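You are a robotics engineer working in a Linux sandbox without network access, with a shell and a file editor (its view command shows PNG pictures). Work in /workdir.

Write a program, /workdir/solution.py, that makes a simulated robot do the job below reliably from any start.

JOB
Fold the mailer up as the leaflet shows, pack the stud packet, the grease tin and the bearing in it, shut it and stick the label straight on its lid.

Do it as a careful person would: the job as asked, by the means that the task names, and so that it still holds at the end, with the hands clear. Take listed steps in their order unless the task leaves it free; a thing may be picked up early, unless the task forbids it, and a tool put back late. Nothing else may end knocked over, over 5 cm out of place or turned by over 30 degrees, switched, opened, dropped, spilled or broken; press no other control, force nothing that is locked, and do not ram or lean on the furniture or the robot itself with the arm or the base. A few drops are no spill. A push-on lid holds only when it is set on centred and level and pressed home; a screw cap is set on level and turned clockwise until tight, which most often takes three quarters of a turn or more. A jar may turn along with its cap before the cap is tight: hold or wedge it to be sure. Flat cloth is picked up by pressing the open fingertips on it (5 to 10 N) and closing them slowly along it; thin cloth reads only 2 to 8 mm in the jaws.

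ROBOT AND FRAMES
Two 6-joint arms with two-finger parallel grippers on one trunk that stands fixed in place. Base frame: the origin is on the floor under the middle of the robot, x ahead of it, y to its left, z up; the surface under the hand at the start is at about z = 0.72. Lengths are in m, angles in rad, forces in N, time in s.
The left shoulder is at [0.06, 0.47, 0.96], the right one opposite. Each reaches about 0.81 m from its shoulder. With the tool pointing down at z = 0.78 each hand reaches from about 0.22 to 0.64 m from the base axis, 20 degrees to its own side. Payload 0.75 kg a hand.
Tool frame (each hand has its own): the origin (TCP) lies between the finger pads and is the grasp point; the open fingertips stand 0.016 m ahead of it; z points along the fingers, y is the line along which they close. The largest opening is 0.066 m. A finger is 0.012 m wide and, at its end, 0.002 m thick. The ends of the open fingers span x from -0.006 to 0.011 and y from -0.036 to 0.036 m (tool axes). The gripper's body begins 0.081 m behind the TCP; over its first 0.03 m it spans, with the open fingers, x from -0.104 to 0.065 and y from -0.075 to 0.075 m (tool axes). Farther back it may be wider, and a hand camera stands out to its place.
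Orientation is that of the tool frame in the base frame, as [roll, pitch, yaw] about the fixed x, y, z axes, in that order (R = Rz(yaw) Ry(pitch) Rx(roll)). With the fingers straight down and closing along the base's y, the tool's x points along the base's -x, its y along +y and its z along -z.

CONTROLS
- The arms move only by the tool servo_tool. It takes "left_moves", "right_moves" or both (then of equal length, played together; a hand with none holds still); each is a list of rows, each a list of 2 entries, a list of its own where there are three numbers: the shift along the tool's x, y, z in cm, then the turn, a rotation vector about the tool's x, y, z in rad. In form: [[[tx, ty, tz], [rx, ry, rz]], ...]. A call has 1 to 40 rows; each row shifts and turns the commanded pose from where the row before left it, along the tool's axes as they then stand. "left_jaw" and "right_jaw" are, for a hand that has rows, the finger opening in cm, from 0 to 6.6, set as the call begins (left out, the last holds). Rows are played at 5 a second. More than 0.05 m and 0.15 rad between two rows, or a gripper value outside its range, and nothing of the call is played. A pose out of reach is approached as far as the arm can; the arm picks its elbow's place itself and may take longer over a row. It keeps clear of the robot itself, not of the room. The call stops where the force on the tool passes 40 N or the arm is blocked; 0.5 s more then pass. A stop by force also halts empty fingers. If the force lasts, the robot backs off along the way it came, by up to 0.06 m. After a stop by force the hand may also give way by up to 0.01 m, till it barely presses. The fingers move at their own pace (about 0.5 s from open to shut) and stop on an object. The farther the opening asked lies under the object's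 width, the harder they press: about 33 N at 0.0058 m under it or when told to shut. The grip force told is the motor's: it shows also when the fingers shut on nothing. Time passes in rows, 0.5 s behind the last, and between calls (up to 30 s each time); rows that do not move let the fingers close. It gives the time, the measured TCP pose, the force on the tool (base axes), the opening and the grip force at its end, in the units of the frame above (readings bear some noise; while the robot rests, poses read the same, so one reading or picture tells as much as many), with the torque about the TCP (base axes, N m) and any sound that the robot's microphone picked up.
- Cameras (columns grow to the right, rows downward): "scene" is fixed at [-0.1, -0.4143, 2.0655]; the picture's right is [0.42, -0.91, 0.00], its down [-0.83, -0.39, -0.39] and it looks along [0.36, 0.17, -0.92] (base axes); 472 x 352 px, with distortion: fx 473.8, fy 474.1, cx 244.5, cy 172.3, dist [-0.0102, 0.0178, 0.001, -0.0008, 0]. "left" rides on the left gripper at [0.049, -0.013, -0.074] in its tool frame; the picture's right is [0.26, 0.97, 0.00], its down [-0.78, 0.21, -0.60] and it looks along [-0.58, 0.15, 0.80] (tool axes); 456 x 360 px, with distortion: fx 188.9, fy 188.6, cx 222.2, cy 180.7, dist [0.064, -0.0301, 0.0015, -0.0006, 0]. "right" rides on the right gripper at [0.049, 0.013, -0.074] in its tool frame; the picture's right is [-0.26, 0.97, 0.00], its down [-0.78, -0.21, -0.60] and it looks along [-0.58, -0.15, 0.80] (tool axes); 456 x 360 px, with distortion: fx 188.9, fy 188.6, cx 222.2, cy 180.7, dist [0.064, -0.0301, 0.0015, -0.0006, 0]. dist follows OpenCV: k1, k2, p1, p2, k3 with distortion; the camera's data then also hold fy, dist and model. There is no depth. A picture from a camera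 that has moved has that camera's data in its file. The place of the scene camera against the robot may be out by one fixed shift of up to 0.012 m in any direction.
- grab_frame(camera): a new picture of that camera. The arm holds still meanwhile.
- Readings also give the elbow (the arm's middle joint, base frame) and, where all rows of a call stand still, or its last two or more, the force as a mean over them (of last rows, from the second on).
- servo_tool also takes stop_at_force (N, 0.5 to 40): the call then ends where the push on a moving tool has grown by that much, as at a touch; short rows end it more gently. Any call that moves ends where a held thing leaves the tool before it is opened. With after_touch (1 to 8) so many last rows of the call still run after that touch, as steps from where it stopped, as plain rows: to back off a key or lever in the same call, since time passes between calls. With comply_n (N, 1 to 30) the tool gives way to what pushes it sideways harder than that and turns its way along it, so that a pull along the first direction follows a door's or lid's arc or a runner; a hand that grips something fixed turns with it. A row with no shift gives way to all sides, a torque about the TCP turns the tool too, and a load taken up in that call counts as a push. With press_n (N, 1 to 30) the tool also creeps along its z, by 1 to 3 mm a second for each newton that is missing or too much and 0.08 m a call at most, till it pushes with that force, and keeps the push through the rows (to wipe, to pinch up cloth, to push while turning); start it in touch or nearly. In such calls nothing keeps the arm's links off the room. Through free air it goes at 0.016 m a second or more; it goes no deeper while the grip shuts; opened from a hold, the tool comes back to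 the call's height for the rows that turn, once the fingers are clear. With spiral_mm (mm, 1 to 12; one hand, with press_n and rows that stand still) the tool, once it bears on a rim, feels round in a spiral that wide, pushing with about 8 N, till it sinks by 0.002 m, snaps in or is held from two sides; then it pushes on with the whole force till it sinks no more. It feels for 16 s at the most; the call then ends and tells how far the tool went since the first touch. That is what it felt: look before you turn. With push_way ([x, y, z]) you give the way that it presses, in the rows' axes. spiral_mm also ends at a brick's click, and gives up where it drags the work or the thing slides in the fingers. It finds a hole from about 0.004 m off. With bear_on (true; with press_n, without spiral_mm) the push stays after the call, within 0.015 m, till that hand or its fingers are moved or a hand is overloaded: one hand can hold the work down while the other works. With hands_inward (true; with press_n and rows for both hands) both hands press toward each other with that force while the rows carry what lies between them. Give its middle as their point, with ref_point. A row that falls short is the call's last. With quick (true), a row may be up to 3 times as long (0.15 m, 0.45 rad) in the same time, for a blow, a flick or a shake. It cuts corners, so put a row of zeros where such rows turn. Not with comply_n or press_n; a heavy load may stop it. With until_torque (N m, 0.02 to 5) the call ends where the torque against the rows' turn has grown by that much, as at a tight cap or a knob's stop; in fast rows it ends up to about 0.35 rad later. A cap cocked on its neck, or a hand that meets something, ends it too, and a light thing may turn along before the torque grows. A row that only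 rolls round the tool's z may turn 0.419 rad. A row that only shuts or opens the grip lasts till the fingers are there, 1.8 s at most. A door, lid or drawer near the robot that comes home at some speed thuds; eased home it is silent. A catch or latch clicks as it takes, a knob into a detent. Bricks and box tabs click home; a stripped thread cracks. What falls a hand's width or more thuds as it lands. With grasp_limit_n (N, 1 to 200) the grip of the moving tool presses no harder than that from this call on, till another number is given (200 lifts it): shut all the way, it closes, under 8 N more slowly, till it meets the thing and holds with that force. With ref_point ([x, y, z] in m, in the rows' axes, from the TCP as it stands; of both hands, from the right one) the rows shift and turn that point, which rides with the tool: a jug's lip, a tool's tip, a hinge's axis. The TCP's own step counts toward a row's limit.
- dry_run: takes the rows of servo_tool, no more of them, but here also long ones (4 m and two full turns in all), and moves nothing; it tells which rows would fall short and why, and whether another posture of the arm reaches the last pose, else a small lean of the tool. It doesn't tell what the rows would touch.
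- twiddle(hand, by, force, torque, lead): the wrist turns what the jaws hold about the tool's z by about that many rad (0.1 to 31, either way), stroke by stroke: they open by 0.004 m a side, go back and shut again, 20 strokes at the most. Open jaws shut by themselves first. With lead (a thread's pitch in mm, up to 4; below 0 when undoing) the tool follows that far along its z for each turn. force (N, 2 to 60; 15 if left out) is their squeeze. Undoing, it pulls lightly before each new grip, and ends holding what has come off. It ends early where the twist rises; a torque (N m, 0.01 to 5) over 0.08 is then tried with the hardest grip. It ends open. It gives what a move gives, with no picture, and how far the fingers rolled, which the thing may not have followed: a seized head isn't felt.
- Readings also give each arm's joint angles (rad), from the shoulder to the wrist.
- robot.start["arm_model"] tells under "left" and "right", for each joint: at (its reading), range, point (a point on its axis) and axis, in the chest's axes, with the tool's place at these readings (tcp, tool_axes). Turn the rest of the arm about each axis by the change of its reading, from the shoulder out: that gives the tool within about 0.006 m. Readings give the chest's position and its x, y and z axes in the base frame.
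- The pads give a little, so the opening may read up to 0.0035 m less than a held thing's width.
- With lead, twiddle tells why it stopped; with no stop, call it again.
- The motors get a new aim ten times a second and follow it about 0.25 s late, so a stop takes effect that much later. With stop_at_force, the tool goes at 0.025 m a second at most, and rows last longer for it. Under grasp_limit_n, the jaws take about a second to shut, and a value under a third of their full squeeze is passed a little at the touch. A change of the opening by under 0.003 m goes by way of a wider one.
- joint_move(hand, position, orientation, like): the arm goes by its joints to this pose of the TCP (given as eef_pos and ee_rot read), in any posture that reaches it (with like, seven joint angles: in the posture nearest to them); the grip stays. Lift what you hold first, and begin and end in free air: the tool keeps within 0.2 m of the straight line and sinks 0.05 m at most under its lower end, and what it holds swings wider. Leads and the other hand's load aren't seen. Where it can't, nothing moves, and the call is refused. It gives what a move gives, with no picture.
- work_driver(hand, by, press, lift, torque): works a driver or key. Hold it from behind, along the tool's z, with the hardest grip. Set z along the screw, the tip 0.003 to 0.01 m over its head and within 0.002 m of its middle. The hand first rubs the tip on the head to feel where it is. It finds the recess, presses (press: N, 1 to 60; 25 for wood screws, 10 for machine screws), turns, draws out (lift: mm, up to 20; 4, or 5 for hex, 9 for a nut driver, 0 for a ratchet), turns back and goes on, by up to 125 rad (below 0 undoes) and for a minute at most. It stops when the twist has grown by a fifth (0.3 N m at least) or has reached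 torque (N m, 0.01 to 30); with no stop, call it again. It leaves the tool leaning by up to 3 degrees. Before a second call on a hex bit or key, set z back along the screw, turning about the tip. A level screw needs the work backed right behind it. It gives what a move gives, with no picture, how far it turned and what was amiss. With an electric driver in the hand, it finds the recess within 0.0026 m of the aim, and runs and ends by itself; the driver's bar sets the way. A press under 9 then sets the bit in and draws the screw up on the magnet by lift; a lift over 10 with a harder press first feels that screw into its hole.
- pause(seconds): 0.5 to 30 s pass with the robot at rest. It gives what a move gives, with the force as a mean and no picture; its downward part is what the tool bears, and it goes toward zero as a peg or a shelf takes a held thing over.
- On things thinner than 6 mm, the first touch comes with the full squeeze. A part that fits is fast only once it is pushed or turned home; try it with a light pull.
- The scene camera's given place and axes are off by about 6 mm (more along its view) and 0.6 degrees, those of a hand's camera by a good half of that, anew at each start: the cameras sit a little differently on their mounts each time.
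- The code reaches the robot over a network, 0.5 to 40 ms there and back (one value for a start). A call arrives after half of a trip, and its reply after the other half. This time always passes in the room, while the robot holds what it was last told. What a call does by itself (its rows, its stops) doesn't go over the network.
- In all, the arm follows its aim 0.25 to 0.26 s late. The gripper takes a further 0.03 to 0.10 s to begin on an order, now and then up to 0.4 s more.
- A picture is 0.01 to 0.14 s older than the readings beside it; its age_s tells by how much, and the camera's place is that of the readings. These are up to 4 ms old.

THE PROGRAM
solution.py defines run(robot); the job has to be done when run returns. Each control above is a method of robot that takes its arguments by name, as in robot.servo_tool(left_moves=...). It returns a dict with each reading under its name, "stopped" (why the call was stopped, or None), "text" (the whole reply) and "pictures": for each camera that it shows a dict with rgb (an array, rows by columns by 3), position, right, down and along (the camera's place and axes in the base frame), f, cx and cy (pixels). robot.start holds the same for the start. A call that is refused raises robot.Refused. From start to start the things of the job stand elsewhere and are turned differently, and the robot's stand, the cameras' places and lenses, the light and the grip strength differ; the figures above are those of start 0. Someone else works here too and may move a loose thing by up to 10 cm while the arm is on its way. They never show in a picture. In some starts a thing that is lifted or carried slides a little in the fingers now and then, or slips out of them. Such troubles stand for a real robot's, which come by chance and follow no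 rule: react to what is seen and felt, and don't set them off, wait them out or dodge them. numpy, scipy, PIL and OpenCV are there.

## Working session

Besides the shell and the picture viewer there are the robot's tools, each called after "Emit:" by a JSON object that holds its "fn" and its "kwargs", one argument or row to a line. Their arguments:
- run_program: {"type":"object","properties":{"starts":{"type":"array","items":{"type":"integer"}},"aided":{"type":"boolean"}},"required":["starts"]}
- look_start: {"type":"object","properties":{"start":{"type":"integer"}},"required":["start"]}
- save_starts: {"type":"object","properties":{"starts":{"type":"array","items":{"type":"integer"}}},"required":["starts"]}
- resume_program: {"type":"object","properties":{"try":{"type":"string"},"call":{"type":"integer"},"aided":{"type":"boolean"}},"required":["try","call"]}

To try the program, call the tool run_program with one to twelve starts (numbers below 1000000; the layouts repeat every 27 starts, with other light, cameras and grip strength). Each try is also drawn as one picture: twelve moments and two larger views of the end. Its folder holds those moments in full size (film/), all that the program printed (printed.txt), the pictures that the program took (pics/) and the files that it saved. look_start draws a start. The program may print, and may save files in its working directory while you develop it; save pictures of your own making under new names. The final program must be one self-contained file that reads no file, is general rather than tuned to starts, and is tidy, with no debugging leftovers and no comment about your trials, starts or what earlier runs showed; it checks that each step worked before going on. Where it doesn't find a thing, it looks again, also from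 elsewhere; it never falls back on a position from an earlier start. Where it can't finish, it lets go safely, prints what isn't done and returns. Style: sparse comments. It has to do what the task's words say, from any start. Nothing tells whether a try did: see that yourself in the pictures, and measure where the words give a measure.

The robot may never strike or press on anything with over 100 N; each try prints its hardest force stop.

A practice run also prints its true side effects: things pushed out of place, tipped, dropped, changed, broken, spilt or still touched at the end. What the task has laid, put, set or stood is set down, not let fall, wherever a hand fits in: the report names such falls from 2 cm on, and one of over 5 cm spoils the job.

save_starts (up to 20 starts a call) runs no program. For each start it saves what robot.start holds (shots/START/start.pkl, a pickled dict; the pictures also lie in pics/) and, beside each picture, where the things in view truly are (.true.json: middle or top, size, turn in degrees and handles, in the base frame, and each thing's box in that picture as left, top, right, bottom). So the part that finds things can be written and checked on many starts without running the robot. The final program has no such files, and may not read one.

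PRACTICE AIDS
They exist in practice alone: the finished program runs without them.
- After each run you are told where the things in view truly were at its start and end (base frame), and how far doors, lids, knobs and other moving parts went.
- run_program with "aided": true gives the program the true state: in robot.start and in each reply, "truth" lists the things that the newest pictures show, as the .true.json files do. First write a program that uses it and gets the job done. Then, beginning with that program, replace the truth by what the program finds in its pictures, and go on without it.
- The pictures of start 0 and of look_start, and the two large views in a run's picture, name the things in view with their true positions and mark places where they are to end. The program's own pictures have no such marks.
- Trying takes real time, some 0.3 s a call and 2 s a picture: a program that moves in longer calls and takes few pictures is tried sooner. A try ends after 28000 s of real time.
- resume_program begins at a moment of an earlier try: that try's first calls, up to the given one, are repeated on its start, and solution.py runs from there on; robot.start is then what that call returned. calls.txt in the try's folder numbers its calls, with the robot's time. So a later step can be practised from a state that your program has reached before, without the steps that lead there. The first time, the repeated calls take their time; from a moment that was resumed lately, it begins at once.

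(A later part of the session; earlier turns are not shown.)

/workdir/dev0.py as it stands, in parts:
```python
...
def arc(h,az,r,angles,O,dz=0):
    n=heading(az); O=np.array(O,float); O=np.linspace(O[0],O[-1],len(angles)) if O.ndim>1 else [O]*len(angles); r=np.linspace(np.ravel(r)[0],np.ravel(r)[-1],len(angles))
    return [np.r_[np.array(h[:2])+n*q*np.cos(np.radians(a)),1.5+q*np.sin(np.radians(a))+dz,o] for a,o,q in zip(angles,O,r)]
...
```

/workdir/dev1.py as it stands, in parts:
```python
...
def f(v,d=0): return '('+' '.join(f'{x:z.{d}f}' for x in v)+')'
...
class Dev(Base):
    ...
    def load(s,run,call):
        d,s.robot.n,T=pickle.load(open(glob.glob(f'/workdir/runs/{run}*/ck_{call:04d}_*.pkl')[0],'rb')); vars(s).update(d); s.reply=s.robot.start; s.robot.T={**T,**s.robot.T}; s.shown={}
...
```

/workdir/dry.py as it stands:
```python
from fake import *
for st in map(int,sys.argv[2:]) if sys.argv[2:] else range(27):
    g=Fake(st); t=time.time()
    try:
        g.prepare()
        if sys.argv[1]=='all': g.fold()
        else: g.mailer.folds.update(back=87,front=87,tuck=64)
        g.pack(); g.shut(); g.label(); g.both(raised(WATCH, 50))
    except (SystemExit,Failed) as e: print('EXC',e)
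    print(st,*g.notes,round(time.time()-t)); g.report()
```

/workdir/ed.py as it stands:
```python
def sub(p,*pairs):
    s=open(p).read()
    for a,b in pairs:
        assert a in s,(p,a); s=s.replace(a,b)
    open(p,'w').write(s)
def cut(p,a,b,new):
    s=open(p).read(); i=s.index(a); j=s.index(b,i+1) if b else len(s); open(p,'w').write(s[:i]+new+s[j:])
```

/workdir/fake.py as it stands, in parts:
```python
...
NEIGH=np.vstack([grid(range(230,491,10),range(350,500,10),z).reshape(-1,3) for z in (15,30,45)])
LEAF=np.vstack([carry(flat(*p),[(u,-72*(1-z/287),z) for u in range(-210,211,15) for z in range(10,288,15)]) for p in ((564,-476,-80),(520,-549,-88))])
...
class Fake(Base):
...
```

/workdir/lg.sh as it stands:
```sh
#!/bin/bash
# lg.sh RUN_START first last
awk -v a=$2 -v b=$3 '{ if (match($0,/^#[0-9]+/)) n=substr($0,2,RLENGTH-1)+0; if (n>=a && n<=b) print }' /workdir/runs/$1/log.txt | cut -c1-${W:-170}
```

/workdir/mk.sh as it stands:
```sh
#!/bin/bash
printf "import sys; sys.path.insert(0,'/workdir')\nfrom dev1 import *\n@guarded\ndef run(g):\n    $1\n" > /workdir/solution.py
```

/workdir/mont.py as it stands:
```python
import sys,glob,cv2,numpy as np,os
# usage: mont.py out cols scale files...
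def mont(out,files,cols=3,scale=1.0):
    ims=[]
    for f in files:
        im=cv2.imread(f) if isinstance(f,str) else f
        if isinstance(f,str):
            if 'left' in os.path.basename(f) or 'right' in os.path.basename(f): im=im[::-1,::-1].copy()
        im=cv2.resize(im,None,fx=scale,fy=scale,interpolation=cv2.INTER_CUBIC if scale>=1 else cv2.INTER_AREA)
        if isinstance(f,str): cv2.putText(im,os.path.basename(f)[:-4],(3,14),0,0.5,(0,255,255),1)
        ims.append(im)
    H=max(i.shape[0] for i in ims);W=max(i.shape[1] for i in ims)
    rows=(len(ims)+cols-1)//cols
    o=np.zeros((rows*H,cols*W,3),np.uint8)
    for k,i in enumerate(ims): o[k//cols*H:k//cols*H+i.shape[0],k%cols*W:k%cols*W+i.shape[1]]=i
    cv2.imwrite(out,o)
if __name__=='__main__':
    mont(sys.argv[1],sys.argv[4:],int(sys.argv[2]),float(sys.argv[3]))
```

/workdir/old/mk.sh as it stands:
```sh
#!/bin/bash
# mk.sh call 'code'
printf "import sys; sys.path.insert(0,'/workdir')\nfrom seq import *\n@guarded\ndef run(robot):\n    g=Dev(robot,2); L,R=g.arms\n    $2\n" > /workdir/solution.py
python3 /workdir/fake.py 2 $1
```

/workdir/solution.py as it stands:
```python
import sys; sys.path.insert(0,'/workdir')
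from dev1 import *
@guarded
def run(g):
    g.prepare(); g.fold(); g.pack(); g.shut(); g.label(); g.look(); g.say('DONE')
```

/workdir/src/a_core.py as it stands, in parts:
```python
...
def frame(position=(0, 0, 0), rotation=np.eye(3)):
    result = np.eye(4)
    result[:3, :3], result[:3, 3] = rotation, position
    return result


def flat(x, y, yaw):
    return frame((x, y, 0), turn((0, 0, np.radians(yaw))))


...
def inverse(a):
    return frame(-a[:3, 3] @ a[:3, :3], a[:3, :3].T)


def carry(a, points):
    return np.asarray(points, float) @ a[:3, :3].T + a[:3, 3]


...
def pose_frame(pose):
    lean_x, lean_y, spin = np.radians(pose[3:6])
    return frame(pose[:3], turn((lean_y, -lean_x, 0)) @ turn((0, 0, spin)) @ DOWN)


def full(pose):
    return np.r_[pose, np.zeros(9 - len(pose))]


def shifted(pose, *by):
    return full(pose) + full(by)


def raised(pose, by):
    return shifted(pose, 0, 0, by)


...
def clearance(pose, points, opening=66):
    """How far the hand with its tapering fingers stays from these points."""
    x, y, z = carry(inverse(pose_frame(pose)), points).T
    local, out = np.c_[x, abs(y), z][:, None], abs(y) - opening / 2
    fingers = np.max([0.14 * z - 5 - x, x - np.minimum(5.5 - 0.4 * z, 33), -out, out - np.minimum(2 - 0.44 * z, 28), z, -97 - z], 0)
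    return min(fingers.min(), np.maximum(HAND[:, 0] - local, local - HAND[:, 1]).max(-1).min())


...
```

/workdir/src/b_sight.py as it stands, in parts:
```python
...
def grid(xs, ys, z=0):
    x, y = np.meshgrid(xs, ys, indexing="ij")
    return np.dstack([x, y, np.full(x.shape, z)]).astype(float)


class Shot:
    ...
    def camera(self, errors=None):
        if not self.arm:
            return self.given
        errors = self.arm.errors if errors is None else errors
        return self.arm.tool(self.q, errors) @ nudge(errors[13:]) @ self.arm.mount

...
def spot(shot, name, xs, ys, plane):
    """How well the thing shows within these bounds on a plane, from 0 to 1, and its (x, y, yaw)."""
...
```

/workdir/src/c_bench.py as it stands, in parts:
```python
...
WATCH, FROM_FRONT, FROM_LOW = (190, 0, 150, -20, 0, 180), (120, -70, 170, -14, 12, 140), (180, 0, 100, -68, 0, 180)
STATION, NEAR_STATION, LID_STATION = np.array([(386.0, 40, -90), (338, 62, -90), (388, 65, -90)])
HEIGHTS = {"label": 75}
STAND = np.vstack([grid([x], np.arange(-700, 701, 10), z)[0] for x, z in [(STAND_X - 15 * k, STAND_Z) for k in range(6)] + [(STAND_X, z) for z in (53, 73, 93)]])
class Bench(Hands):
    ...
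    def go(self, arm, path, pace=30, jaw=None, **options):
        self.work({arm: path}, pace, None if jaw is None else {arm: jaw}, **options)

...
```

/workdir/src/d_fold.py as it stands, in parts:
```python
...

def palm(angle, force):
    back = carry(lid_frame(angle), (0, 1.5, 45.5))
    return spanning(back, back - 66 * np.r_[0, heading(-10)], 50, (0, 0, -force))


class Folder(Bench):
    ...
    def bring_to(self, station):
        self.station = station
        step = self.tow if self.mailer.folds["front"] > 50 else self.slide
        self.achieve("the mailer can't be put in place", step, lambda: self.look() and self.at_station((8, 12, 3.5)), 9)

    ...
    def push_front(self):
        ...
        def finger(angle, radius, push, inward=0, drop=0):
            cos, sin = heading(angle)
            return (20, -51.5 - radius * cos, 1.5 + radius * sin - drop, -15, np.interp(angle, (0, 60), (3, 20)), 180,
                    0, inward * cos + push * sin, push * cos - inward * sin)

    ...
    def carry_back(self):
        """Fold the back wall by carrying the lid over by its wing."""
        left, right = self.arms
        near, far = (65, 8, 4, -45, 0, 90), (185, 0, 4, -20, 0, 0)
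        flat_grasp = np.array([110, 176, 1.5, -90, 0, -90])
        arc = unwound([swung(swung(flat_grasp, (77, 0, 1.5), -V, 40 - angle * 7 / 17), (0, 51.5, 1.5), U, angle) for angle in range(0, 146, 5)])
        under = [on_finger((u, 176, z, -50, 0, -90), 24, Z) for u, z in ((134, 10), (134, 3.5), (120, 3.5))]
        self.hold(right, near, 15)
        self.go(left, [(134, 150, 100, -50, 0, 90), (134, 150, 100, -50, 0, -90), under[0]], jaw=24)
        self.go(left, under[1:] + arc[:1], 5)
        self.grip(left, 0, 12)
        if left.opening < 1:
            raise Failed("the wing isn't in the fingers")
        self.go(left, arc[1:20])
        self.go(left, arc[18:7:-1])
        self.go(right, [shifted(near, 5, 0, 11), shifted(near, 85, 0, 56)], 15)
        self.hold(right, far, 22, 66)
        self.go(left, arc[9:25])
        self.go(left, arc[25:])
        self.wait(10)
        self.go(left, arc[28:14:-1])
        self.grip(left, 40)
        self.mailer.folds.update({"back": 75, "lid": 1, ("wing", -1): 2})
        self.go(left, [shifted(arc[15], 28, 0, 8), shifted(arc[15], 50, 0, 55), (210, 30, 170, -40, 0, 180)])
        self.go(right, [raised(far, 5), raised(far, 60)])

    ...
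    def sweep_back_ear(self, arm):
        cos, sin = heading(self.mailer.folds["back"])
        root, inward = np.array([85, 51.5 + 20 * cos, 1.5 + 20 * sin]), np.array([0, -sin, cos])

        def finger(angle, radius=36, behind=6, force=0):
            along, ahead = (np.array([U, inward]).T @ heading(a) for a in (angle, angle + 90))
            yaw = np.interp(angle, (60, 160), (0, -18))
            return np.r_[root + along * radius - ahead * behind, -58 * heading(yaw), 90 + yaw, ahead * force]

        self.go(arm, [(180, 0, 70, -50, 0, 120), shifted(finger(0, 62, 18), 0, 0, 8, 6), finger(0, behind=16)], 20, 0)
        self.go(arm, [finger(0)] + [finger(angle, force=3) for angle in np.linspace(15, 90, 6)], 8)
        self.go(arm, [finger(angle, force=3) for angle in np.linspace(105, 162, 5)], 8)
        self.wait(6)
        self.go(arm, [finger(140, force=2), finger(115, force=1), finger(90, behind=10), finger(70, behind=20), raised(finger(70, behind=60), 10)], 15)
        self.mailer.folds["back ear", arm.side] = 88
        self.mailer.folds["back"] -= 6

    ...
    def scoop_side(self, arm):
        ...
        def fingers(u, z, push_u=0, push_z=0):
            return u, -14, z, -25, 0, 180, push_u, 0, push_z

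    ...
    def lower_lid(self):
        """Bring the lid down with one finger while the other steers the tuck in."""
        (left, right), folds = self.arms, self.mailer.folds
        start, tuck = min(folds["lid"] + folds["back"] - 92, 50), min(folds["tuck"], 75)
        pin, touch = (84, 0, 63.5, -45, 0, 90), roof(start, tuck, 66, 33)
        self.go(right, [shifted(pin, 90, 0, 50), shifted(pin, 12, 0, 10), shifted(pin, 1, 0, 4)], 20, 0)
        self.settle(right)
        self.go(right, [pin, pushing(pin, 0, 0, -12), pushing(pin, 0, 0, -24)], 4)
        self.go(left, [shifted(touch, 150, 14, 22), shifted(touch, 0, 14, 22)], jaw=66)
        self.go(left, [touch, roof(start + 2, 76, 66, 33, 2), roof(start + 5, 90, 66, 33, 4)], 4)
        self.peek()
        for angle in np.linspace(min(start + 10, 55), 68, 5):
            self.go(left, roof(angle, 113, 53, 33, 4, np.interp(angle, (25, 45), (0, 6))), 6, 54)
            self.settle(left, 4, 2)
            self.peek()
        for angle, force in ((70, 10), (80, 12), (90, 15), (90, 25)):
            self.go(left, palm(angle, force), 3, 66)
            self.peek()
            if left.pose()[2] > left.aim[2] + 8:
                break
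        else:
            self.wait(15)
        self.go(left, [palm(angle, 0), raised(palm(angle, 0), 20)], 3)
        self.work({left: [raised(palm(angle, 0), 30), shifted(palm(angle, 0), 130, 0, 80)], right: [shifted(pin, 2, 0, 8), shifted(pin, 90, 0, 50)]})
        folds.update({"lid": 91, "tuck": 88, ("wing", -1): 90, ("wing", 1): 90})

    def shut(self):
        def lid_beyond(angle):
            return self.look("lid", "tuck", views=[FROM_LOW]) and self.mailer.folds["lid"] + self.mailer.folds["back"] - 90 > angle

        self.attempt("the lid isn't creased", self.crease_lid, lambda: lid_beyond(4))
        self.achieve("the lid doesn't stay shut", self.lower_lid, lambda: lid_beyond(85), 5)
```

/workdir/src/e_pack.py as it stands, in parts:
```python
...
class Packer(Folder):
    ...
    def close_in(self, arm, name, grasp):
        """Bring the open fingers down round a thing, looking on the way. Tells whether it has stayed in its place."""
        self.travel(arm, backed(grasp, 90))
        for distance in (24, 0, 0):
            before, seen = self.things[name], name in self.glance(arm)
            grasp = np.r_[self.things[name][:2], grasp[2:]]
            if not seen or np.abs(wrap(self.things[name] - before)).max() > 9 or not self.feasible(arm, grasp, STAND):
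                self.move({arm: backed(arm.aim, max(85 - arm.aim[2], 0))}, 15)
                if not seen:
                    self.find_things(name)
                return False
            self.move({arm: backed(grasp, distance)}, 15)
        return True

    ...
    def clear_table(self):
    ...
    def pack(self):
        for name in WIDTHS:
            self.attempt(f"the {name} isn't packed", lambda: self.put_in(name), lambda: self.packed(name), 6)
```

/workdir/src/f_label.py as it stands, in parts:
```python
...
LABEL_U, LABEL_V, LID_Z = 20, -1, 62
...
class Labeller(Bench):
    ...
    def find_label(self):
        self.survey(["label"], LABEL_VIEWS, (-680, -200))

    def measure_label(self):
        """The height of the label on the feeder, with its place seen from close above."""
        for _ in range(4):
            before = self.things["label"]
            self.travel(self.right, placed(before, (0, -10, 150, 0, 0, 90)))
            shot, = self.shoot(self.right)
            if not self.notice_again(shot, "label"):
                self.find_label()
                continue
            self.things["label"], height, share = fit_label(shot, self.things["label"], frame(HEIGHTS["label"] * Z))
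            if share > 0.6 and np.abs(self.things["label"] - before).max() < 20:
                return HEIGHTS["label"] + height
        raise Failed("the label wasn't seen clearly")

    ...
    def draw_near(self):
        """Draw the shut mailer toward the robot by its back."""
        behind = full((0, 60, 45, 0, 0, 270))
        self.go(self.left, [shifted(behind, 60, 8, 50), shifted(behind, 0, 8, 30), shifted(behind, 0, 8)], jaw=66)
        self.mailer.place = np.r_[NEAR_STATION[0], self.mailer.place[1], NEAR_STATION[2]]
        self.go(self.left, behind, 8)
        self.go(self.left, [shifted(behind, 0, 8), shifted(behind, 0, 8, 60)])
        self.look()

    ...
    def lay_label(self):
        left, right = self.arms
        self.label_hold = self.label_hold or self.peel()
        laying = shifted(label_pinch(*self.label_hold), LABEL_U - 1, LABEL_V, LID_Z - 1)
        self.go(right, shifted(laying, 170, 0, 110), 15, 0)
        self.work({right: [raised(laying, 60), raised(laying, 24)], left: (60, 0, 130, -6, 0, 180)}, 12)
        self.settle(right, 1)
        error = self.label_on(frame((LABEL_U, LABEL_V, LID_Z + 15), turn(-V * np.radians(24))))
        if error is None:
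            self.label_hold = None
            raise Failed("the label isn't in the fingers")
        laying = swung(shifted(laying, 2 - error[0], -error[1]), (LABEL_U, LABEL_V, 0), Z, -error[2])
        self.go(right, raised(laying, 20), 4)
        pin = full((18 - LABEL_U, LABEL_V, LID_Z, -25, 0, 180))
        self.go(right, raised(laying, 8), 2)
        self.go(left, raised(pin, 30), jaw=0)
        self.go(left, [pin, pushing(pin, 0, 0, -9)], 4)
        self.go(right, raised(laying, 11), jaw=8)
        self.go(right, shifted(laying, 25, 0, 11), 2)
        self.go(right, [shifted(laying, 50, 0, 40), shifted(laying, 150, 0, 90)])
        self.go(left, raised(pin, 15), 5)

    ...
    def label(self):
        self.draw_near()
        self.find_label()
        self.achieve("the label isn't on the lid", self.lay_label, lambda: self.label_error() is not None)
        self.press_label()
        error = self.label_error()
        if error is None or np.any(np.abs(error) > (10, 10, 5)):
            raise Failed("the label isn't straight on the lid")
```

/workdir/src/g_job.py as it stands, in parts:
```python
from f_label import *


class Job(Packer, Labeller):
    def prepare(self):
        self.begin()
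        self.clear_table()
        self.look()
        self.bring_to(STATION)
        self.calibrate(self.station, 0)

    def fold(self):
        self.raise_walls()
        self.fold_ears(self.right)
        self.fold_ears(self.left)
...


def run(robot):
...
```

```bash
cd /workdir; W=150 ./lg.sh 082_start1 126 134 | grep -v ^ck; echo; grep -n "notice stud\|again\|parked" runs/082_start5/log.txt | sed -n 1,22p | cut -c1-100; echo; grep -E "!#|RECOVER" runs/082_start9/out.txt | sed 's/ (the readings[^[]*//' | cut -c1-200|head -4;  W=150 ./lg.sh 082_start9 399 400
```

```text
#126 L(-104 -41 63) e(0 0 -1) F(0 -1 -2) R(29 64 63) e(0 0 0) F(-2 1 -2) M(-18 -12 11) 
#127 L(-190 0 150) e(-1 1 1) F(0 -1 -2) R(190 0 150) e(1 0 -1) F(-3 4 -1) M(8 -9 -14) 
#128 L(-190 0 150) e(-1 1 1) F(0 -1 -3) R(190 0 150) e(1 0 -1) F(-3 4 -1) M(8 -9 -14) 
look#130 t204 (0.97) (380 31 -105) e(3 -1 -1)
#131 L(-84 9 12) e(-1 1 0) F(-1 -4 2) R(84 31 12) e(2 -4 -2) F(4 -3 1) M(0 -3 1) 
#132 L(-84 9 3) e(-1 2 -1) F(-1 -1 8) R(84 31 3) e(0 -3 -1) F(5 -2 13) M(0 -3 1) 
#133 L(-94 -10 3) e(0 5 -1) F(0 -3 1) R(63 56 3) e(8 -21 -1) F(-6 3 0) M(-6 -5 3) 
  !#133 stopped in row 7 (right hand): the force on the tool passed its limit at 41 N (the readings are from after the stop); the commanded pose is no
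RECOVER#133 Failed('stopped in row 7 (right hand): the force on the tool passed its limit at 41 N (the readings are from after the stop); the commande
#134 L(-94 -6 2) e(4 3 4) F(1 1 -3) o14 M(-7 -5 3) 

27:notice stud packet (579 -12 4) (-3 -3 0) (0.87)
46:  parked#54 grease tin (582 402 0)
64:  parked#70 bearing (582 336 0)
68:notice stud packet (579 -12 4) (-3 -3 0) (0.88)
71:notice stud packet (579 -12 4) (-3 -3 0) (0.87)
77:notice stud packet (580 -12 4) (-1 -3 1) (0.88)
78:  again#83 stud packet (580 -12 4)
81:notice stud packet (580 -12 4) (-1 -3 1) (0.88)
84:notice stud packet (580 -12 4) (-1 -3 1) (0.87)
90:notice stud packet (582 -12 4) (0 -3 1) (0.87)
91:  again#96 stud packet (582 -12 4)
95:notice stud packet (582 -12 4) (0 -3 1) (0.95)
98:notice stud packet (582 -12 4) (0 -3 1) (0.91)
105:notice stud packet (579 -12 4) (-3 -3 1) (0.87)
106:  again#111 stud packet (579 -12 4)
109:notice stud packet (579 -12 4) (-3 -3 1) (0.88)
112:notice stud packet (579 -12 4) (-3 -3 1) (0.88)
118:notice stud packet (579 -12 4) (-3 -3 1) (0.88)
119:  again#124 stud packet (579 -12 4)
122:notice stud packet (579 -12 4) (-3 -3 1) (0.89)
125:notice stud packet (579 -12 4) (-3 -3 1) (0.87)
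131:notice stud packet (580 -12 4) (-1 -3 1) (0.87)

  !#209 stopped in row 4 (left hand): the force on the tool passed its limit at 40 N
RECOVER#209 Failed('stopped in row 4 (left hand): the force on the tool passed its limit at 40 N['in_place:101', 'step:205', 'carry_back:197']
  !#264 stopped in row 4 (left hand): the force on the tool passed its limit at 40 N
RECOVER#264 Failed('stopped in row 4 (left hand): the force on the tool passed its limit at 40 N['in_place:101', 'step:260']
#400 L(-248 -15 45) e(-1 1 23) F(0 -2 7) M(-1 0 0) 
  !#400 stopped in row 17 (left hand): the force on the tool passed its limit at 55 N (the readings are from after the stop); the commanded pose is no
RECOVER#400 Failed('stopped in row 17 (left hand): the force on the tool passed its limit at 55 N (the readings are from after the stop); the commande
```

```bash
cd /workdir; W=150 ./lg.sh 082_start9 208 210;W=150 ./lg.sh 082_start9 262 264; cat > pn.py <<'E'
import sys,glob,re
# picture files of the given calls
run=sys.argv[1]; L=[l for l in open(f'runs/{run}/calls.txt')]; G=[int(l.split()[0]) for l in L if 'grab_frame' in l]
P=sorted(glob.glob(f'runs/{run}/pics/*.png'),key=lambda p:int(re.findall(r'(\d+)_[a-z]+\.png',p)[0])); P=[p for p in P if '/000_' not in p]
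print(*[P[min(range(len(G)),key=lambda i:abs(G[i]-int(c)))] for c in sys.argv[2:]] if len(P)==len(G) else (len(P),len(G)))
E
python3 pn.py 082_start9 40 ; grep -n "notice" runs/082_start9/log.txt | head -3; ls runs/082_start9/pics | wc -l; grep -c grab runs/082_start9/calls.txt; python3 - <<'E'
import pickle,glob,sys
sys.path.insert(0,'/workdir')
from dev1 import *
for r in ('082_start9','082_start17','082_start11'):
    d,n,T=pickle.load(open(sorted(glob.glob(f'/workdir/runs/{r}/ck_*'))[-1],'rb'))
    for k,t in T.items():
        if not k.startswith('mailer') and k not in WIDTHS and 'label' not in k: print(r,k,t['centre'],t.get('size'),t.get('foot_top_z'),t['yaw'])
E
```

```text
#208 L(-110 79 123) e(6 2 4) F(4 2 -1) o40 M(0 1 0) llw=2 
#209 L(-210 30 170) e(100 31 -26) F(1 -1 3) o40 M(0 1 0) 
  !#209 stopped in row 4 (left hand): the force on the tool passed its limit at 40 N (the readings are from after the stop); the commanded pose is now
RECOVER#209 Failed('stopped in row 4 (left hand): the force on the tool passed its limit at 40 N (the readings are from after the stop); the commanded
#210 L(-110 61 144) e(0 0 0) F(0 -2 -2) o54 M(0 1 0) 
#262 M(2 0 1) 
#263 L(-154 49 35) e(18 -14 0) F(9 -6 -6) M(2 0 1) lbe=96 
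#264 L(-190 0 90) e(55 13 -43) F(-1 -4 3) R(160 -15 110) e(-115 0 -107) F(-1 0 -1) M(4 -1 0) 
  !#264 stopped in row 4 (left hand): the force on the tool passed its limit at 40 N (the readings are from after the stop); the commanded pose is now
RECOVER#264 Failed('stopped in row 4 (left hand): the force on the tool passed its limit at 40 N (the readings are from after the stop); the commanded
runs/082_start9/pics/048_left.png
25:notice grease tin (338 129 0) (-2 -4) (0.97)
26:notice bearing (501 60 0) (-3 -2) (0.94)
27:notice stud packet (422 21 260) (-4 -3 -1) (0.89)
342
168
082_start9 leaflet [0.568, 0.66, 0.863] [0.42, 0.145, 0.287] [0.72, 1.007] -90.0
082_start9 staking punch [0.393, 0.382, 0.757] [0.012, 0.012, 0.058] [0.728, 0.786] -90.0
082_start9 spacer bush [0.308, 0.4, 0.731] [0.026, 0.026, 0.022] [0.72, 0.742] -90.0
082_start17 staking punch [0.393, 0.432, 0.757] [0.012, 0.012, 0.058] [0.728, 0.786] -90.0
082_start17 spacer bush [0.308, 0.45, 0.731] [0.026, 0.026, 0.022] [0.72, 0.742] -90.0
082_start17 punch plate [0.208, 0.46, 0.746] [0.174, 0.056, 0.052] [0.72, 0.772] -90.0
082_start17 leaflet [0.569, 0.71, 0.863] [0.42, 0.145, 0.287] [0.72, 1.007] -90.0
082_start11 leaflet [0.564, -0.476, 0.863] [0.42, 0.145, 0.287] [0.72, 1.007] -80.0
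082_start11 staking punch [0.443, 0.436, 0.757] [0.012, 0.012, 0.058] [0.728, 0.786] -90.0
082_start11 spacer bush [0.358, 0.5, 0.731] [0.026, 0.026, 0.022] [0.72, 0.742] -90.0
```

```bash
cd /workdir; grep -n "parked" runs/082_start9/out.txt; python3 mont.py /tmp/m.png 3 1.2 shots/9/pics/000_scene.png $(python3 pn.py 082_start9 62 206); grep -ho "staking punch middle[^;]*" runs/*/report* 2>/dev/null | head -2; python3 - <<'E'
import pickle,glob,sys
sys.path.insert(0,'/workdir')
from dev1 import *
seen={}
for r in sorted(glob.glob('/workdir/runs/0[78]*_start*')):
    c=sorted(glob.glob(r+'/ck_*'))
    if not c: continue
    try: d,n,T=pickle.load(open(c[-1],'rb'))
    except Exception: continue
    s=int(r.split('start')[1])
    for k in ('staking punch','spacer bush','punch plate'):
        if k in T: seen.setdefault(s,{}).setdefault(k[:2],set()).add(tuple(T[k]['centre'][:2]))
for s in sorted(seen): print(s,{k:min(v) for k,v in seen[s].items()})
E
```

```text
2:  parked#54 bearing (582 374 0)
3:  parked#70 grease tin (584 318 0)
4:  parked#86 stud packet (578 253 208)
0 {'st': (0.443, 0.436), 'sp': (0.358, 0.5), 'pu': (0.258, 0.51)}
1 {'st': (0.393, 0.436), 'sp': (0.308, 0.57), 'pu': (0.208, 0.51)}
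2 {'st': (0.443, 0.482), 'sp': (0.358, 0.5), 'pu': (0.258, 0.51)}
3 {'st': (0.443, 0.436), 'sp': (0.358, 0.5), 'pu': (0.258, 0.51)}
4 {'st': (0.443, 0.436), 'sp': (0.358, 0.5), 'pu': (0.258, 0.51)}
5 {'st': (0.443, 0.436), 'sp': (0.358, 0.5), 'pu': (0.258, 0.51)}
7 {'st': (0.393, 0.486), 'sp': (0.308, 0.55)}
8 {'st': (0.443, 0.482), 'sp': (0.358, 0.5), 'pu': (0.258, 0.51)}
9 {'st': (0.393, 0.382), 'sp': (0.308, 0.4)}
11 {'st': (0.443, 0.436), 'sp': (0.358, 0.5)}
13 {'st': (0.443, 0.486), 'sp': (0.358, 0.62), 'pu': (0.258, 0.56)}
14 {'st': (0.443, 0.386), 'sp': (0.358, 0.45), 'pu': (0.258, 0.46)}
17 {'st': (0.393, 0.432), 'sp': (0.308, 0.45), 'pu': (0.208, 0.46)}
18 {'st': (0.443, 0.436), 'sp': (0.358, 0.5), 'pu': (0.258, 0.51)}
20 {'st': (0.443, 0.436), 'sp': (0.358, 0.5), 'pu': (0.258, 0.51)}
21 {'st': (0.393, 0.532), 'sp': (0.308, 0.55), 'pu': (0.208, 0.56)}
24 {'st': (0.443, 0.478), 'sp': (0.358, 0.45), 'pu': (0.258, 0.46)}
25 {'st': (0.443, 0.482), 'sp': (0.358, 0.57)}
```

View /tmp/m.png

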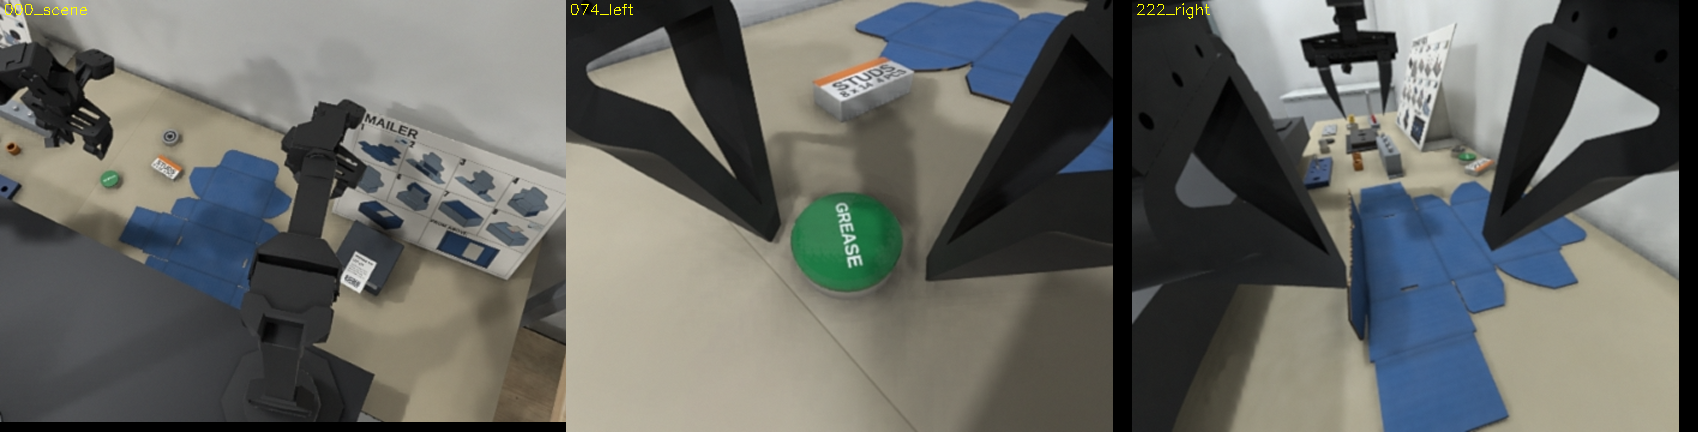

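```bash
cd /workdir; python3 - <<'E'
from ed import *
cut('fake.py','NEIGH=','LEAF=','''NEIGH=np.vstack([grid(range(375,465,6),range(313,500,6),z).reshape(-1,3) for z in (10,25,40)]+[grid((387,393,399,437,443,449),range(330,500,6),z).reshape(-1,3) for z in (50,66)]+[grid(range(180,290,10),range(373,500,10),z).reshape(-1,3) for z in (10,30,52)]+[grid(range(295,372,10),range(387,500,10),22).reshape(-1,3)]
  +[[(568-72*(1-z/287),y,z) for y in range(450,600,10) for z in range(5,288,10)]])
''')
E
cat > t1.py <<'E'
from fake import *
for st in map(int,sys.argv[1:]):
    g=Fake(st); g.prepare(); g.fold(); g.pack(); g.shut(); g.label()
    for nm,P in (('N',NEIGH),('L',LEAF)):
      C=[clearance(t[2],P,t[5]) for t in g.trace]
      for i,(who,h,p,q,d,j,c,o) in enumerate(g.trace):
        if C[i]<8 and i==max(i-5,0)+np.argmin(C[max(i-5,0):i+6]):
            Q=P[np.linalg.norm(P-p[:3],axis=1)<300]; pt=Q[np.argmin([clearance(p,x[None],j) for x in Q])]
            print(nm,who[-28:],f(p[:6]),round(C[i]),'at',f(pt),'tool',f(carry(inverse(pose_frame(p)),pt)))
E
python3 t1.py 9; python3 mont.py /tmp/m.png 5 0.7 shots/{6,10,12,15,16,19,22,23,26,9}/pics/000_scene.png
```

```text
N repare/clear_table/park/park (576 387 64 6 -10 -60) -13 at (565 450 275) tool (15 22 -219)
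N _walls/raise_wall/carry_back (393 172 126 6 -90 96) -6 at (393 313 25) tool (-101 -14 -140)
N _walls/raise_wall/carry_back (393 172 126 6 -90 96) -6 at (393 313 25) tool (-101 -14 -140)
N _walls/raise_wall/carry_back (393 172 126 6 -90 96) -6 at (393 313 25) tool (-101 -14 -140)
N _walls/raise_wall/carry_back (350 172 120 -8 -88 65) -6 at (381 313 25) tool (-100 16 -140)
N _walls/raise_wall/carry_back (350 172 120 -8 -88 65) -6 at (381 313 25) tool (-100 16 -140)
N _walls/raise_wall/carry_back (393 172 126 6 -90 96) -6 at (393 313 25) tool (-101 -14 -140)
N _walls/raise_wall/carry_back (417 200 131 13 -87 114) -10 at (381 331 40) tool (-97 -10 -131)
N fold_ears/sweep_back_ear (461 187 22 0 -52 0) -9 at (453 313 40) tool (8 63 -111)
N fold_ears/sweep_back_ear (432 194 35 2 -58 2) -11 at (441 319 40) tool (-13 62 -109)
N fold_ears (417 206 53 1 -55 -9) -11 at (437 330 66) tool (-12 63 -109)
N lock_side/scoop_side (372 261 4 0 -25 -90) -8 at (387 348 66) tool (53 15 -93)
N lock_side/roll_side (371 288 45 0 -8 -180) 0 at (387 336 66) tool (16 -45 -27)
N fold_flaps/folded/look/look (388 245 100 0 -68 -90) 7 at (387 342 66) tool (68 -1 -77)
N fold_flaps/folded/look/look (388 245 100 0 -68 -90) 7 at (387 342 66) tool (68 -1 -77)
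N fold_flaps/folded/look/look (388 245 100 0 -68 -90) 7 at (387 342 66) tool (68 -1 -77)
N shut/lid_beyond/look/look (388 245 100 0 -68 -90) 7 at (387 342 66) tool (68 -1 -77)
N shut/lid_beyond/look/look (388 245 100 0 -68 -90) 7 at (387 342 66) tool (68 -1 -77)
L prepare/calibrate (391 -105 80 -26 48 120) -2 at (504 -273 190) tool (28 -18 -228)
L prepare/calibrate (391 -110 80 -21 44 120) 1 at (511 -272 220) tool (27 -36 -241)
L fold_ears/sweep_back_ear (459 -94 20 0 55 0) -4 at (485 -277 115) tool (-26 -27 -204)
L fold_flaps/sweep_wing (499 -92 118 0 40 90) 2 at (526 -269 280) tool (32 -27 -239)
L fold_flaps/sweep_wing (506 -43 110 0 62 90) 7 at (507 -273 205) tool (24 -2 -247)
```

View /tmp/m.png

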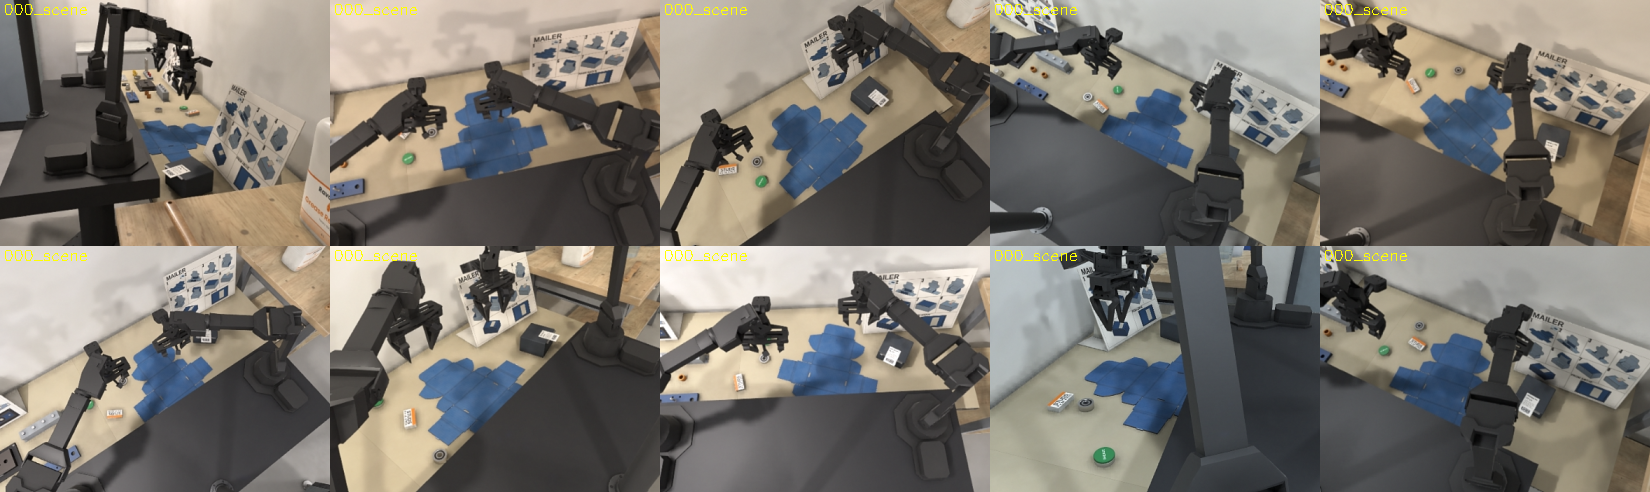

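```bash
cd /workdir; for s in 11 17 13; do echo == $s; n=$(grep -E "^#[0-9]+ L\(0 68 45\)" runs/082_start$s/log.txt | head -1 | cut -d' ' -f1 | tr -d '#'); W=190 ./lg.sh 082_start$s $((n-20)) 999 | grep -E "bw=| l=|^look|fw=|tf=" | sed -E 's/ (gr|be|st)\([^)]*\)(t[0-9]+)?//g; s/ M\(-?[01] -?[01] -?[01]\)//; s/ R\(.*F\([^)]*\)//' | cut -c1-130; done
```

```text
== 11
#645 L(8 -21 89) e(-7 7 -3) F(-2 -2 4) l=77 tf=94 
#647 L(8 -23 81) e(-7 1 -9) F(1 1 4) l=96 tf=83 
#649 L(8 -24 73) e(-5 1 -3) F(-1 -2 16) l=97 tf=82 
look#663 t1150 (0.95) (381 65 -90) e(0 0 -1) bw 86? l 91? tf 76?
#664 L(0 68 45) e(-2 0 1) F(-3 -2 2) bw=85 
look#670 t1163 (0.96) (335 63 -89) e(0 0 -1)
#717 L(20 -1 76) e(0 2 -2) F(0 0 -2) o62 bw=84 l=99 tf=80 
look#730 t1265 (0.96) (334 63 -89) e(1 0 -1) tf 70?
== 17
#614 L(8 -21 89) e(-4 7 -1) F(-1 -1 5) fw=86 l=72 tf=95 
#616 L(8 -23 81) e(-3 -1 -7) F(0 1 5) l=94 tf=85 
#618 L(8 -24 73) e(-2 0 -2) F(0 0 11) l=97 tf=82 
look#632 t1092 (0.96) (389 64 -92) e(0 0 -1) bw 86? l 92? tf 89?
#633 L(0 68 45) e(2 -1 2) F(-3 -3 2) bw=86 
look#639 t1104 (0.96) (336 63 -90) e(1 0 -1)
look#697 t1204 (0.95) (335 64 -90) e(0 0 -1)
== 13
#565 L(8 -21 89) e(-3 9 -2) F(-1 0 8) l=64 tf=104 
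#567 L(8 -23 81) e(-3 8 -2) F(0 2 5) l=79 tf=98 
#569 L(8 -24 73) e(-1 1 -2) F(-1 -2 16) l=91 tf=88 
look#583 t1044 (0.96) (389 61 -91) e(0 -1 0) l 88? tf 89?
look#590 t1057 (0.98) (340 60 -90) e(0 -1 0)
look#651 t1159 (0.97) (340 61 -90) e(0 -1 0)
```

```bash
cd /workdir; W=120 ./lg.sh 082_start5 71 83; cat > t1.py <<'E'
from dev1 import *
for p in sorted(glob.glob('runs/082_start5/low_*'))[4:12]:
    S,T,new,G,things,aim=pickle.load(open(p,'rb')); s=S[0]; s.rgb=np.float32(s.rgb); n='stud packet'
    sc,pl=spot(s,n,*(things[n][:2,None]+(-120,120)),frame(17*Z)); ray=s.camera()[:3,3]-(*things[n][:2],17); print(p[-8:],f(aim[:6]),round(sc,2),f(pl),np.hypot(*ray[:2])/ray[2])
E
python3 t1.py; python3 mont.py /tmp/m.png 3 1 $(python3 pn.py 082_start5 74 78 81)
```

```text
#71 L(-162 49 69) e(-2 0 2) F(-3 -6 1) M(0 0 0) 
#72 L(-162 49 69) e(-2 1 2) F(-2 -6 3) M(0 0 0) 
notice stud packet (579 -12 4) (-3 -3 0) (0.88)
#74 L(-170 95 22) e(-1 1 1) F(-2 -8 2) M(0 0 0) 
#75 L(-170 95 22) e(-1 2 1) F(-2 -5 2) M(0 0 0) 
notice stud packet (579 -12 4) (-3 -3 0) (0.87)
#77 L(-173 111 5) e(0 1 2) F(-2 -8 3) M(0 0 0) 
#78 L(-173 111 5) e(0 1 2) F(-3 -8 4) M(0 0 0) 
#80 L(-163 56 62) e(0 1 -3) F(2 7 -3) M(0 0 0) 
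#81 L(-72 -192 205) e(1 0 -1) F(0 1 -2) M(0 0 0) 
#82 L(-72 -192 205) e(2 0 -1) F(-1 0 -2) M(0 0 0) 
notice stud packet (580 -12 4) (-1 -3 1) (0.88)
  again#83 stud packet (580 -12 4)
0076.pkl (563 -5 22 41 -17 -23) 0.87 (580 -10 4) 3.206477328400863
0079.pkl (579 -12 5 41 -17 -23) 0.06 (574 -9 0) 4.954282229056999
0089.pkl (565 -5 22 41 -17 -23) 0.87 (580 -10 4) 3.188368766241592
0092.pkl (580 -12 5 41 -17 -23) 0.0 (460 -132 0) 5.020598701516196
0103.pkl (565 -15 22 44 9 11) 0.91 (582 -14 4) 2.7656383383566774
0106.pkl (582 -12 5 44 9 11) 0.64 (580 -14 4) 3.9330636454345695
0117.pkl (563 -5 22 41 -17 -23) 0.88 (580 -10 4) 3.0528395275793825
0120.pkl (579 -12 5 41 -17 -23) 0.0 (459 -132 0) 4.670751757560006
```

View /tmp/m.png

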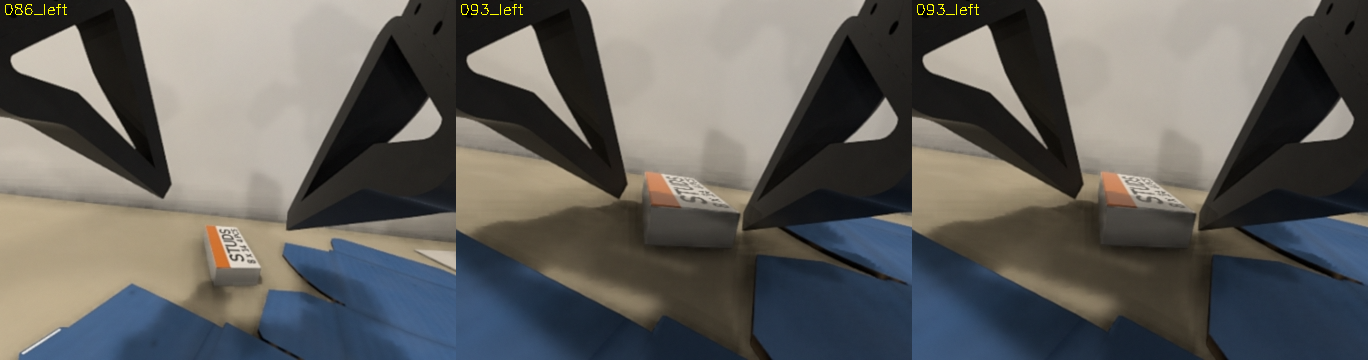

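```bash
cd /workdir; python3 - <<'E'
from ed import *
sub('src/e_pack.py',('for distance in (24, 0, 0):','for distance in (24, 0, 0) if np.hypot(*grasp[3:5]) < 33 else (24, 0):'))
sub('src/c_bench.py',('np.array([(386.0, 40, -90), (338, 62, -90), (388, 65, -90)])','np.array([(376.0, 10, -90), (330, 42, -90), (386, 58, -90)])'))
sub('src/g_job.py',('''        self.clear_table()
''','''        self.find_label()
        self.clear_table()
'''))
sub('src/f_label.py',('''        self.find_label()
        self.achieve''','''        self.achieve'''),('full((18 - LABEL_U, LABEL_V','full((8 - LABEL_U, LABEL_V'),('raised(pin, 30), jaw=0','raised(pin, 30), jaw=48'),
('np.r_[NEAR_STATION[0], self.mailer.place[1], NEAR_STATION[2]]','np.r_[340, self.mailer.place[1], -90]'))
sub('src/d_fold.py',('''        self.station = station
        step =''','''        """Move the mailer to a station, or as far to the left of it as the label feeder asks."""
        self.station = np.maximum(station, (0, carry(flat(*self.things["label"]), 45 * V)[1].clip(max=-340) + 415, -90))
        step ='''),
('def palm(angle, force):','def palm(angle, down, forward=0):'),('50, (0, 0, -force))','50, (0, -forward, -down))'),
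('''        for angle, force in ((70, 10), (80, 12), (90, 15), (90, 25)):
            self.go(left, palm(angle, force), 3, 66)''','''        for angle, *push in ((70, 10), (80, 12), (90, 15), (90, 23, 15)):
            self.go(left, palm(angle, *push), 3, 66)'''),
('[shifted(arc[15], 28, 0, 8), shifted(arc[15], 50, 0, 55),','[shifted(arc[15], 5, 0, 45), shifted(arc[15], 45, 0, 70),'),
('raised(finger(70, behind=60), 10)], 15)','shifted(finger(70, behind=55), 0, 0, 18, 8)], 15)'),
('return u, -14, z, -25, 0, 180,','return u, -18, z, -21, 0, 180,'))
sub('t1.py',('from dev1','from dev1'))
E
cat > near.py <<'E'
from fake import *
for st in map(int,sys.argv[2:]):
    g=Fake(st); g.prepare(); g.fold(); g.pack(); g.shut()
    FD=carry(flat(*g.things['label']),np.vstack([grid(range(-50,51,10),range(-14,90,10),z).reshape(-1,3) for z in (20,50,75)]+[grid(range(-25,26,10),range(-38,0,10),75).reshape(-1,3)]))
    for nm,P in (('N',NEIGH),('L',LEAF),('F',FD)):
      if nm not in sys.argv[1]: continue
      C=[clearance(t[2],P,t[5]) for t in g.trace]
      for i,(who,h,p,q,d,j,c,o) in enumerate(g.trace):
        if C[i]<10 and i==max(i-5,0)+np.argmin(C[max(i-5,0):i+6]):
            Q=P[np.linalg.norm(P-p[:3],axis=1)<300]; pt=Q[np.argmin([clearance(p,x[None],j) for x in Q])]
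            print(st,nm,who[-28:],f(p[:6]),round(C[i]),'at',f(pt),'tool',f(carry(inverse(pose_frame(p)),pt)))
E
(python3 near.py NL 9 > /tmp/a.txt & python3 near.py F 7 19 > /tmp/b.txt; wait); cat /tmp/a.txt /tmp/b.txt | uniq; python3 dry.py all 9
```

```text
9 N repare/clear_table/park/park (576 387 64 6 -10 -60) -13 at (565 450 275) tool (15 22 -219)
9 N _walls/raise_wall/carry_back (409 154 146 13 -87 114) 10 at (387 313 40) tool (-108 -32 -156)
9 N fold_ears/sweep_back_ear (436 164 31 0 -52 -6) 9 at (423 313 40) tool (22 84 -122)
9 N lock_side/scoop_side (358 234 10 0 -21 -90) 7 at (387 330 66) tool (70 29 -87)
9 N fold_flaps/folded/look/look (386 238 100 0 -68 -90) 6 at (387 336 66) tool (68 1 -78)
9 N in/pick/pick/close_in/travel (571 370 94 7 4 -150) 9 at (542 450 185) tool (27 -84 -88)
9 N shut/lid_beyond/look/look (386 238 100 0 -68 -90) 6 at (387 336 66) tool (68 1 -78)
9 L prepare/calibrate (356 -110 60 -30 40 20) 10 at (500 -274 175) tool (-31 -45 -241)
9 L prepare/calibrate (354 -111 63 -28 40 26) 9 at (504 -273 190) tool (-35 -43 -249)
9 L prepare/calibrate (381 -135 80 -26 48 120) 1 at (506 -288 190) tool (24 -36 -222)
9 L fold_ears/sweep_back_ear (450 -137 24 0 52 0) -3 at (477 -340 145) tool (-27 -30 -235)
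9 L fold_ears/sweep_back_ear (418 -139 43 2 50 -2) 10 at (485 -277 115) tool (-72 -32 -150)
9 L fold_ears (393 -164 71 1 50 17) 4 at (500 -274 175) tool (-106 -25 -150)
9 L fold_flaps/crease_tuck (445 -93 197 0 83 -78) 6 at (492 -340 205) tool (-33 41 -245)
9 L fold_flaps/sweep_wing (497 -99 118 0 40 90) -4 at (526 -269 280) tool (26 -29 -234)
9 L fold_flaps/sweep_wing (504 -50 110 0 62 90) 1 at (507 -273 205) tool (21 -4 -241)
9 bel(12 -3) >(376 -60) grl(0 -60) >(320 -146) stl(0 -101) >(256 -142) grl(-15 -116) bel(-8 -150) stl(-8 -142) L(-30 50 0) 17
('prepare/clear_table/park/park/bear', 'left') (67 9 -3 42 45 -8 46 83 256 158 8)
('prepare/clear_table/park/park', 'left') (175 9 -13 50 45 -9 52 169 394 325 14)
('prepare/calibrate', 'right') (60 79 270 22 27 -19 68 48 47 1 26)
('raise_walls/raise_wall/start_flap/pinch_up', 'left') (29 67 84 29 109 -9 41 29 20 158 1)
('raise_walls/raise_wall/push_front', 'left') (-2 200 104 24 107 -9 96 51 39 188 32)
('fold_ears', 'right') (63 121 252 36 37 -7 82 22 116 4 25)
('fold_ears/sweep_back_ear', 'right') (52 95 284 37 38 -8 98 8 55 -3 20)
('lock_side/click_side', 'left') (48 213 140 27 45 -8 85 21 -1 239 27)
('fold_flaps/crease_tuck', 'right') (113 88 284 44 46 -6 88 7 55 6 19)
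('fold_flaps/sweep_wing', 'left') (32 69 28 30 33 -7 90 -3 20 277 27)
('fold_flaps/sweep_wing', 'right') (32 69 205 40 39 -8 54 -1 20 -4 9)
('pack/put_in/bear', 'left') (27 8 13 26 40 -13 61 1 186 230 15)
('pack/put_in', 'left') (27 189 151 39 54 -9 72 2 186 230 20)
('shut/crease_lid', 'left') (103 23 17 50 80 -6 60 -7 83 232 14)
('shut/lower_lid', 'left') (98 50 26 29 14 -16 75 -11 56 229 23)
time 944.2 calls 393 pics 96
```

```bash
cd /workdir; python3 - <<'E'
from ed import *
sub('near.py',("('F',FD))","('F',FD),('S',STAND))"),('C[i]<10','C[i]<(22 if nm=="S" else 10)'),('Q=P[np.linalg.norm(P-p[:3],axis=1)<300]','Q=P[np.linalg.norm(P-p[:3],axis=1)<330]'))
sub('src/c_bench.py',('(376.0, 10, -90), (330, 42, -90)','(378.0, 10, -90), (320, 44, -90)'))
E
(python3 near.py S 9 > /tmp/a.txt & python3 dry.py all 9 | grep raise_walls > /tmp/b.txt; wait); cat /tmp/a.txt /tmp/b.txt | uniq; grep -h "^cal" runs/082*/out.txt | awk 'NR%2==0' | head -12
```

```text
9 S _walls/raise_wall/push_front (271 30 15 10 -15 -90) 0 at (177 70 113) tool (11 -75 -119)
9 S _walls/raise_wall/push_front (302 30 44 20 -15 -90) 17 at (177 90 113) tool (35 -91 -120)
9 S _walls/raise_wall/push_front (304 30 40 20 -15 -90) 17 at (177 90 113) tool (34 -92 -124)
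('raise_walls/raise_wall/start_flap/pinch_up', 'left') (31 75 82 27 109 -9 47 29 20 158 4)
('raise_walls/raise_wall/push_front', 'left') (0 198 104 24 107 -9 96 51 39 188 31)
cal (377.8 42.8 -92.3) gauge (-4.2 -9.2)
cal (382.8 38.7 -88.3) gauge (-2.2 -4.3)
cal (376.1 34.8 -91.3) gauge (-5.9 2.8)
cal (382.9 39.6 -90.5) gauge (-0.1 -3.4)
cal (379.3 36.4 -92.0) gauge (-0.7 -3.6)
cal (389.0 42.4 -92.7) gauge (2.0 -0.6)
cal (390.1 37.7 -89.3) gauge (2.1 0.7)
cal (386.1 30.2 -87.2) gauge (0.1 1.2)
cal (283.2 -179.1 -84.6) gauge (0.2 0.9)
```

```bash
cd /workdir; python3 - <<'E'
from ed import *
sub('src/d_fold.py',('np.interp(angle, (0, 60), (3, 20))','np.interp(angle, (0, 30, 60), (3, 7, 20))'))
E
ls runs/082_start11/ck_06*; ./mk.sh "g.load('082_start11',624); g.lower_lid(); g.look('lid','tuck',views=[FROM_LOW]); g.label(); g.look(); g.say('DONE')"
```

```text
runs/082_start11/ck_0622_look.pkl
runs/082_start11/ck_0663_look.pkl
runs/082_start11/ck_0670_look.pkl
```

```bash
cd /workdir; sed -i 's/,624/,622/' solution.py
```

```text
(no output)
```

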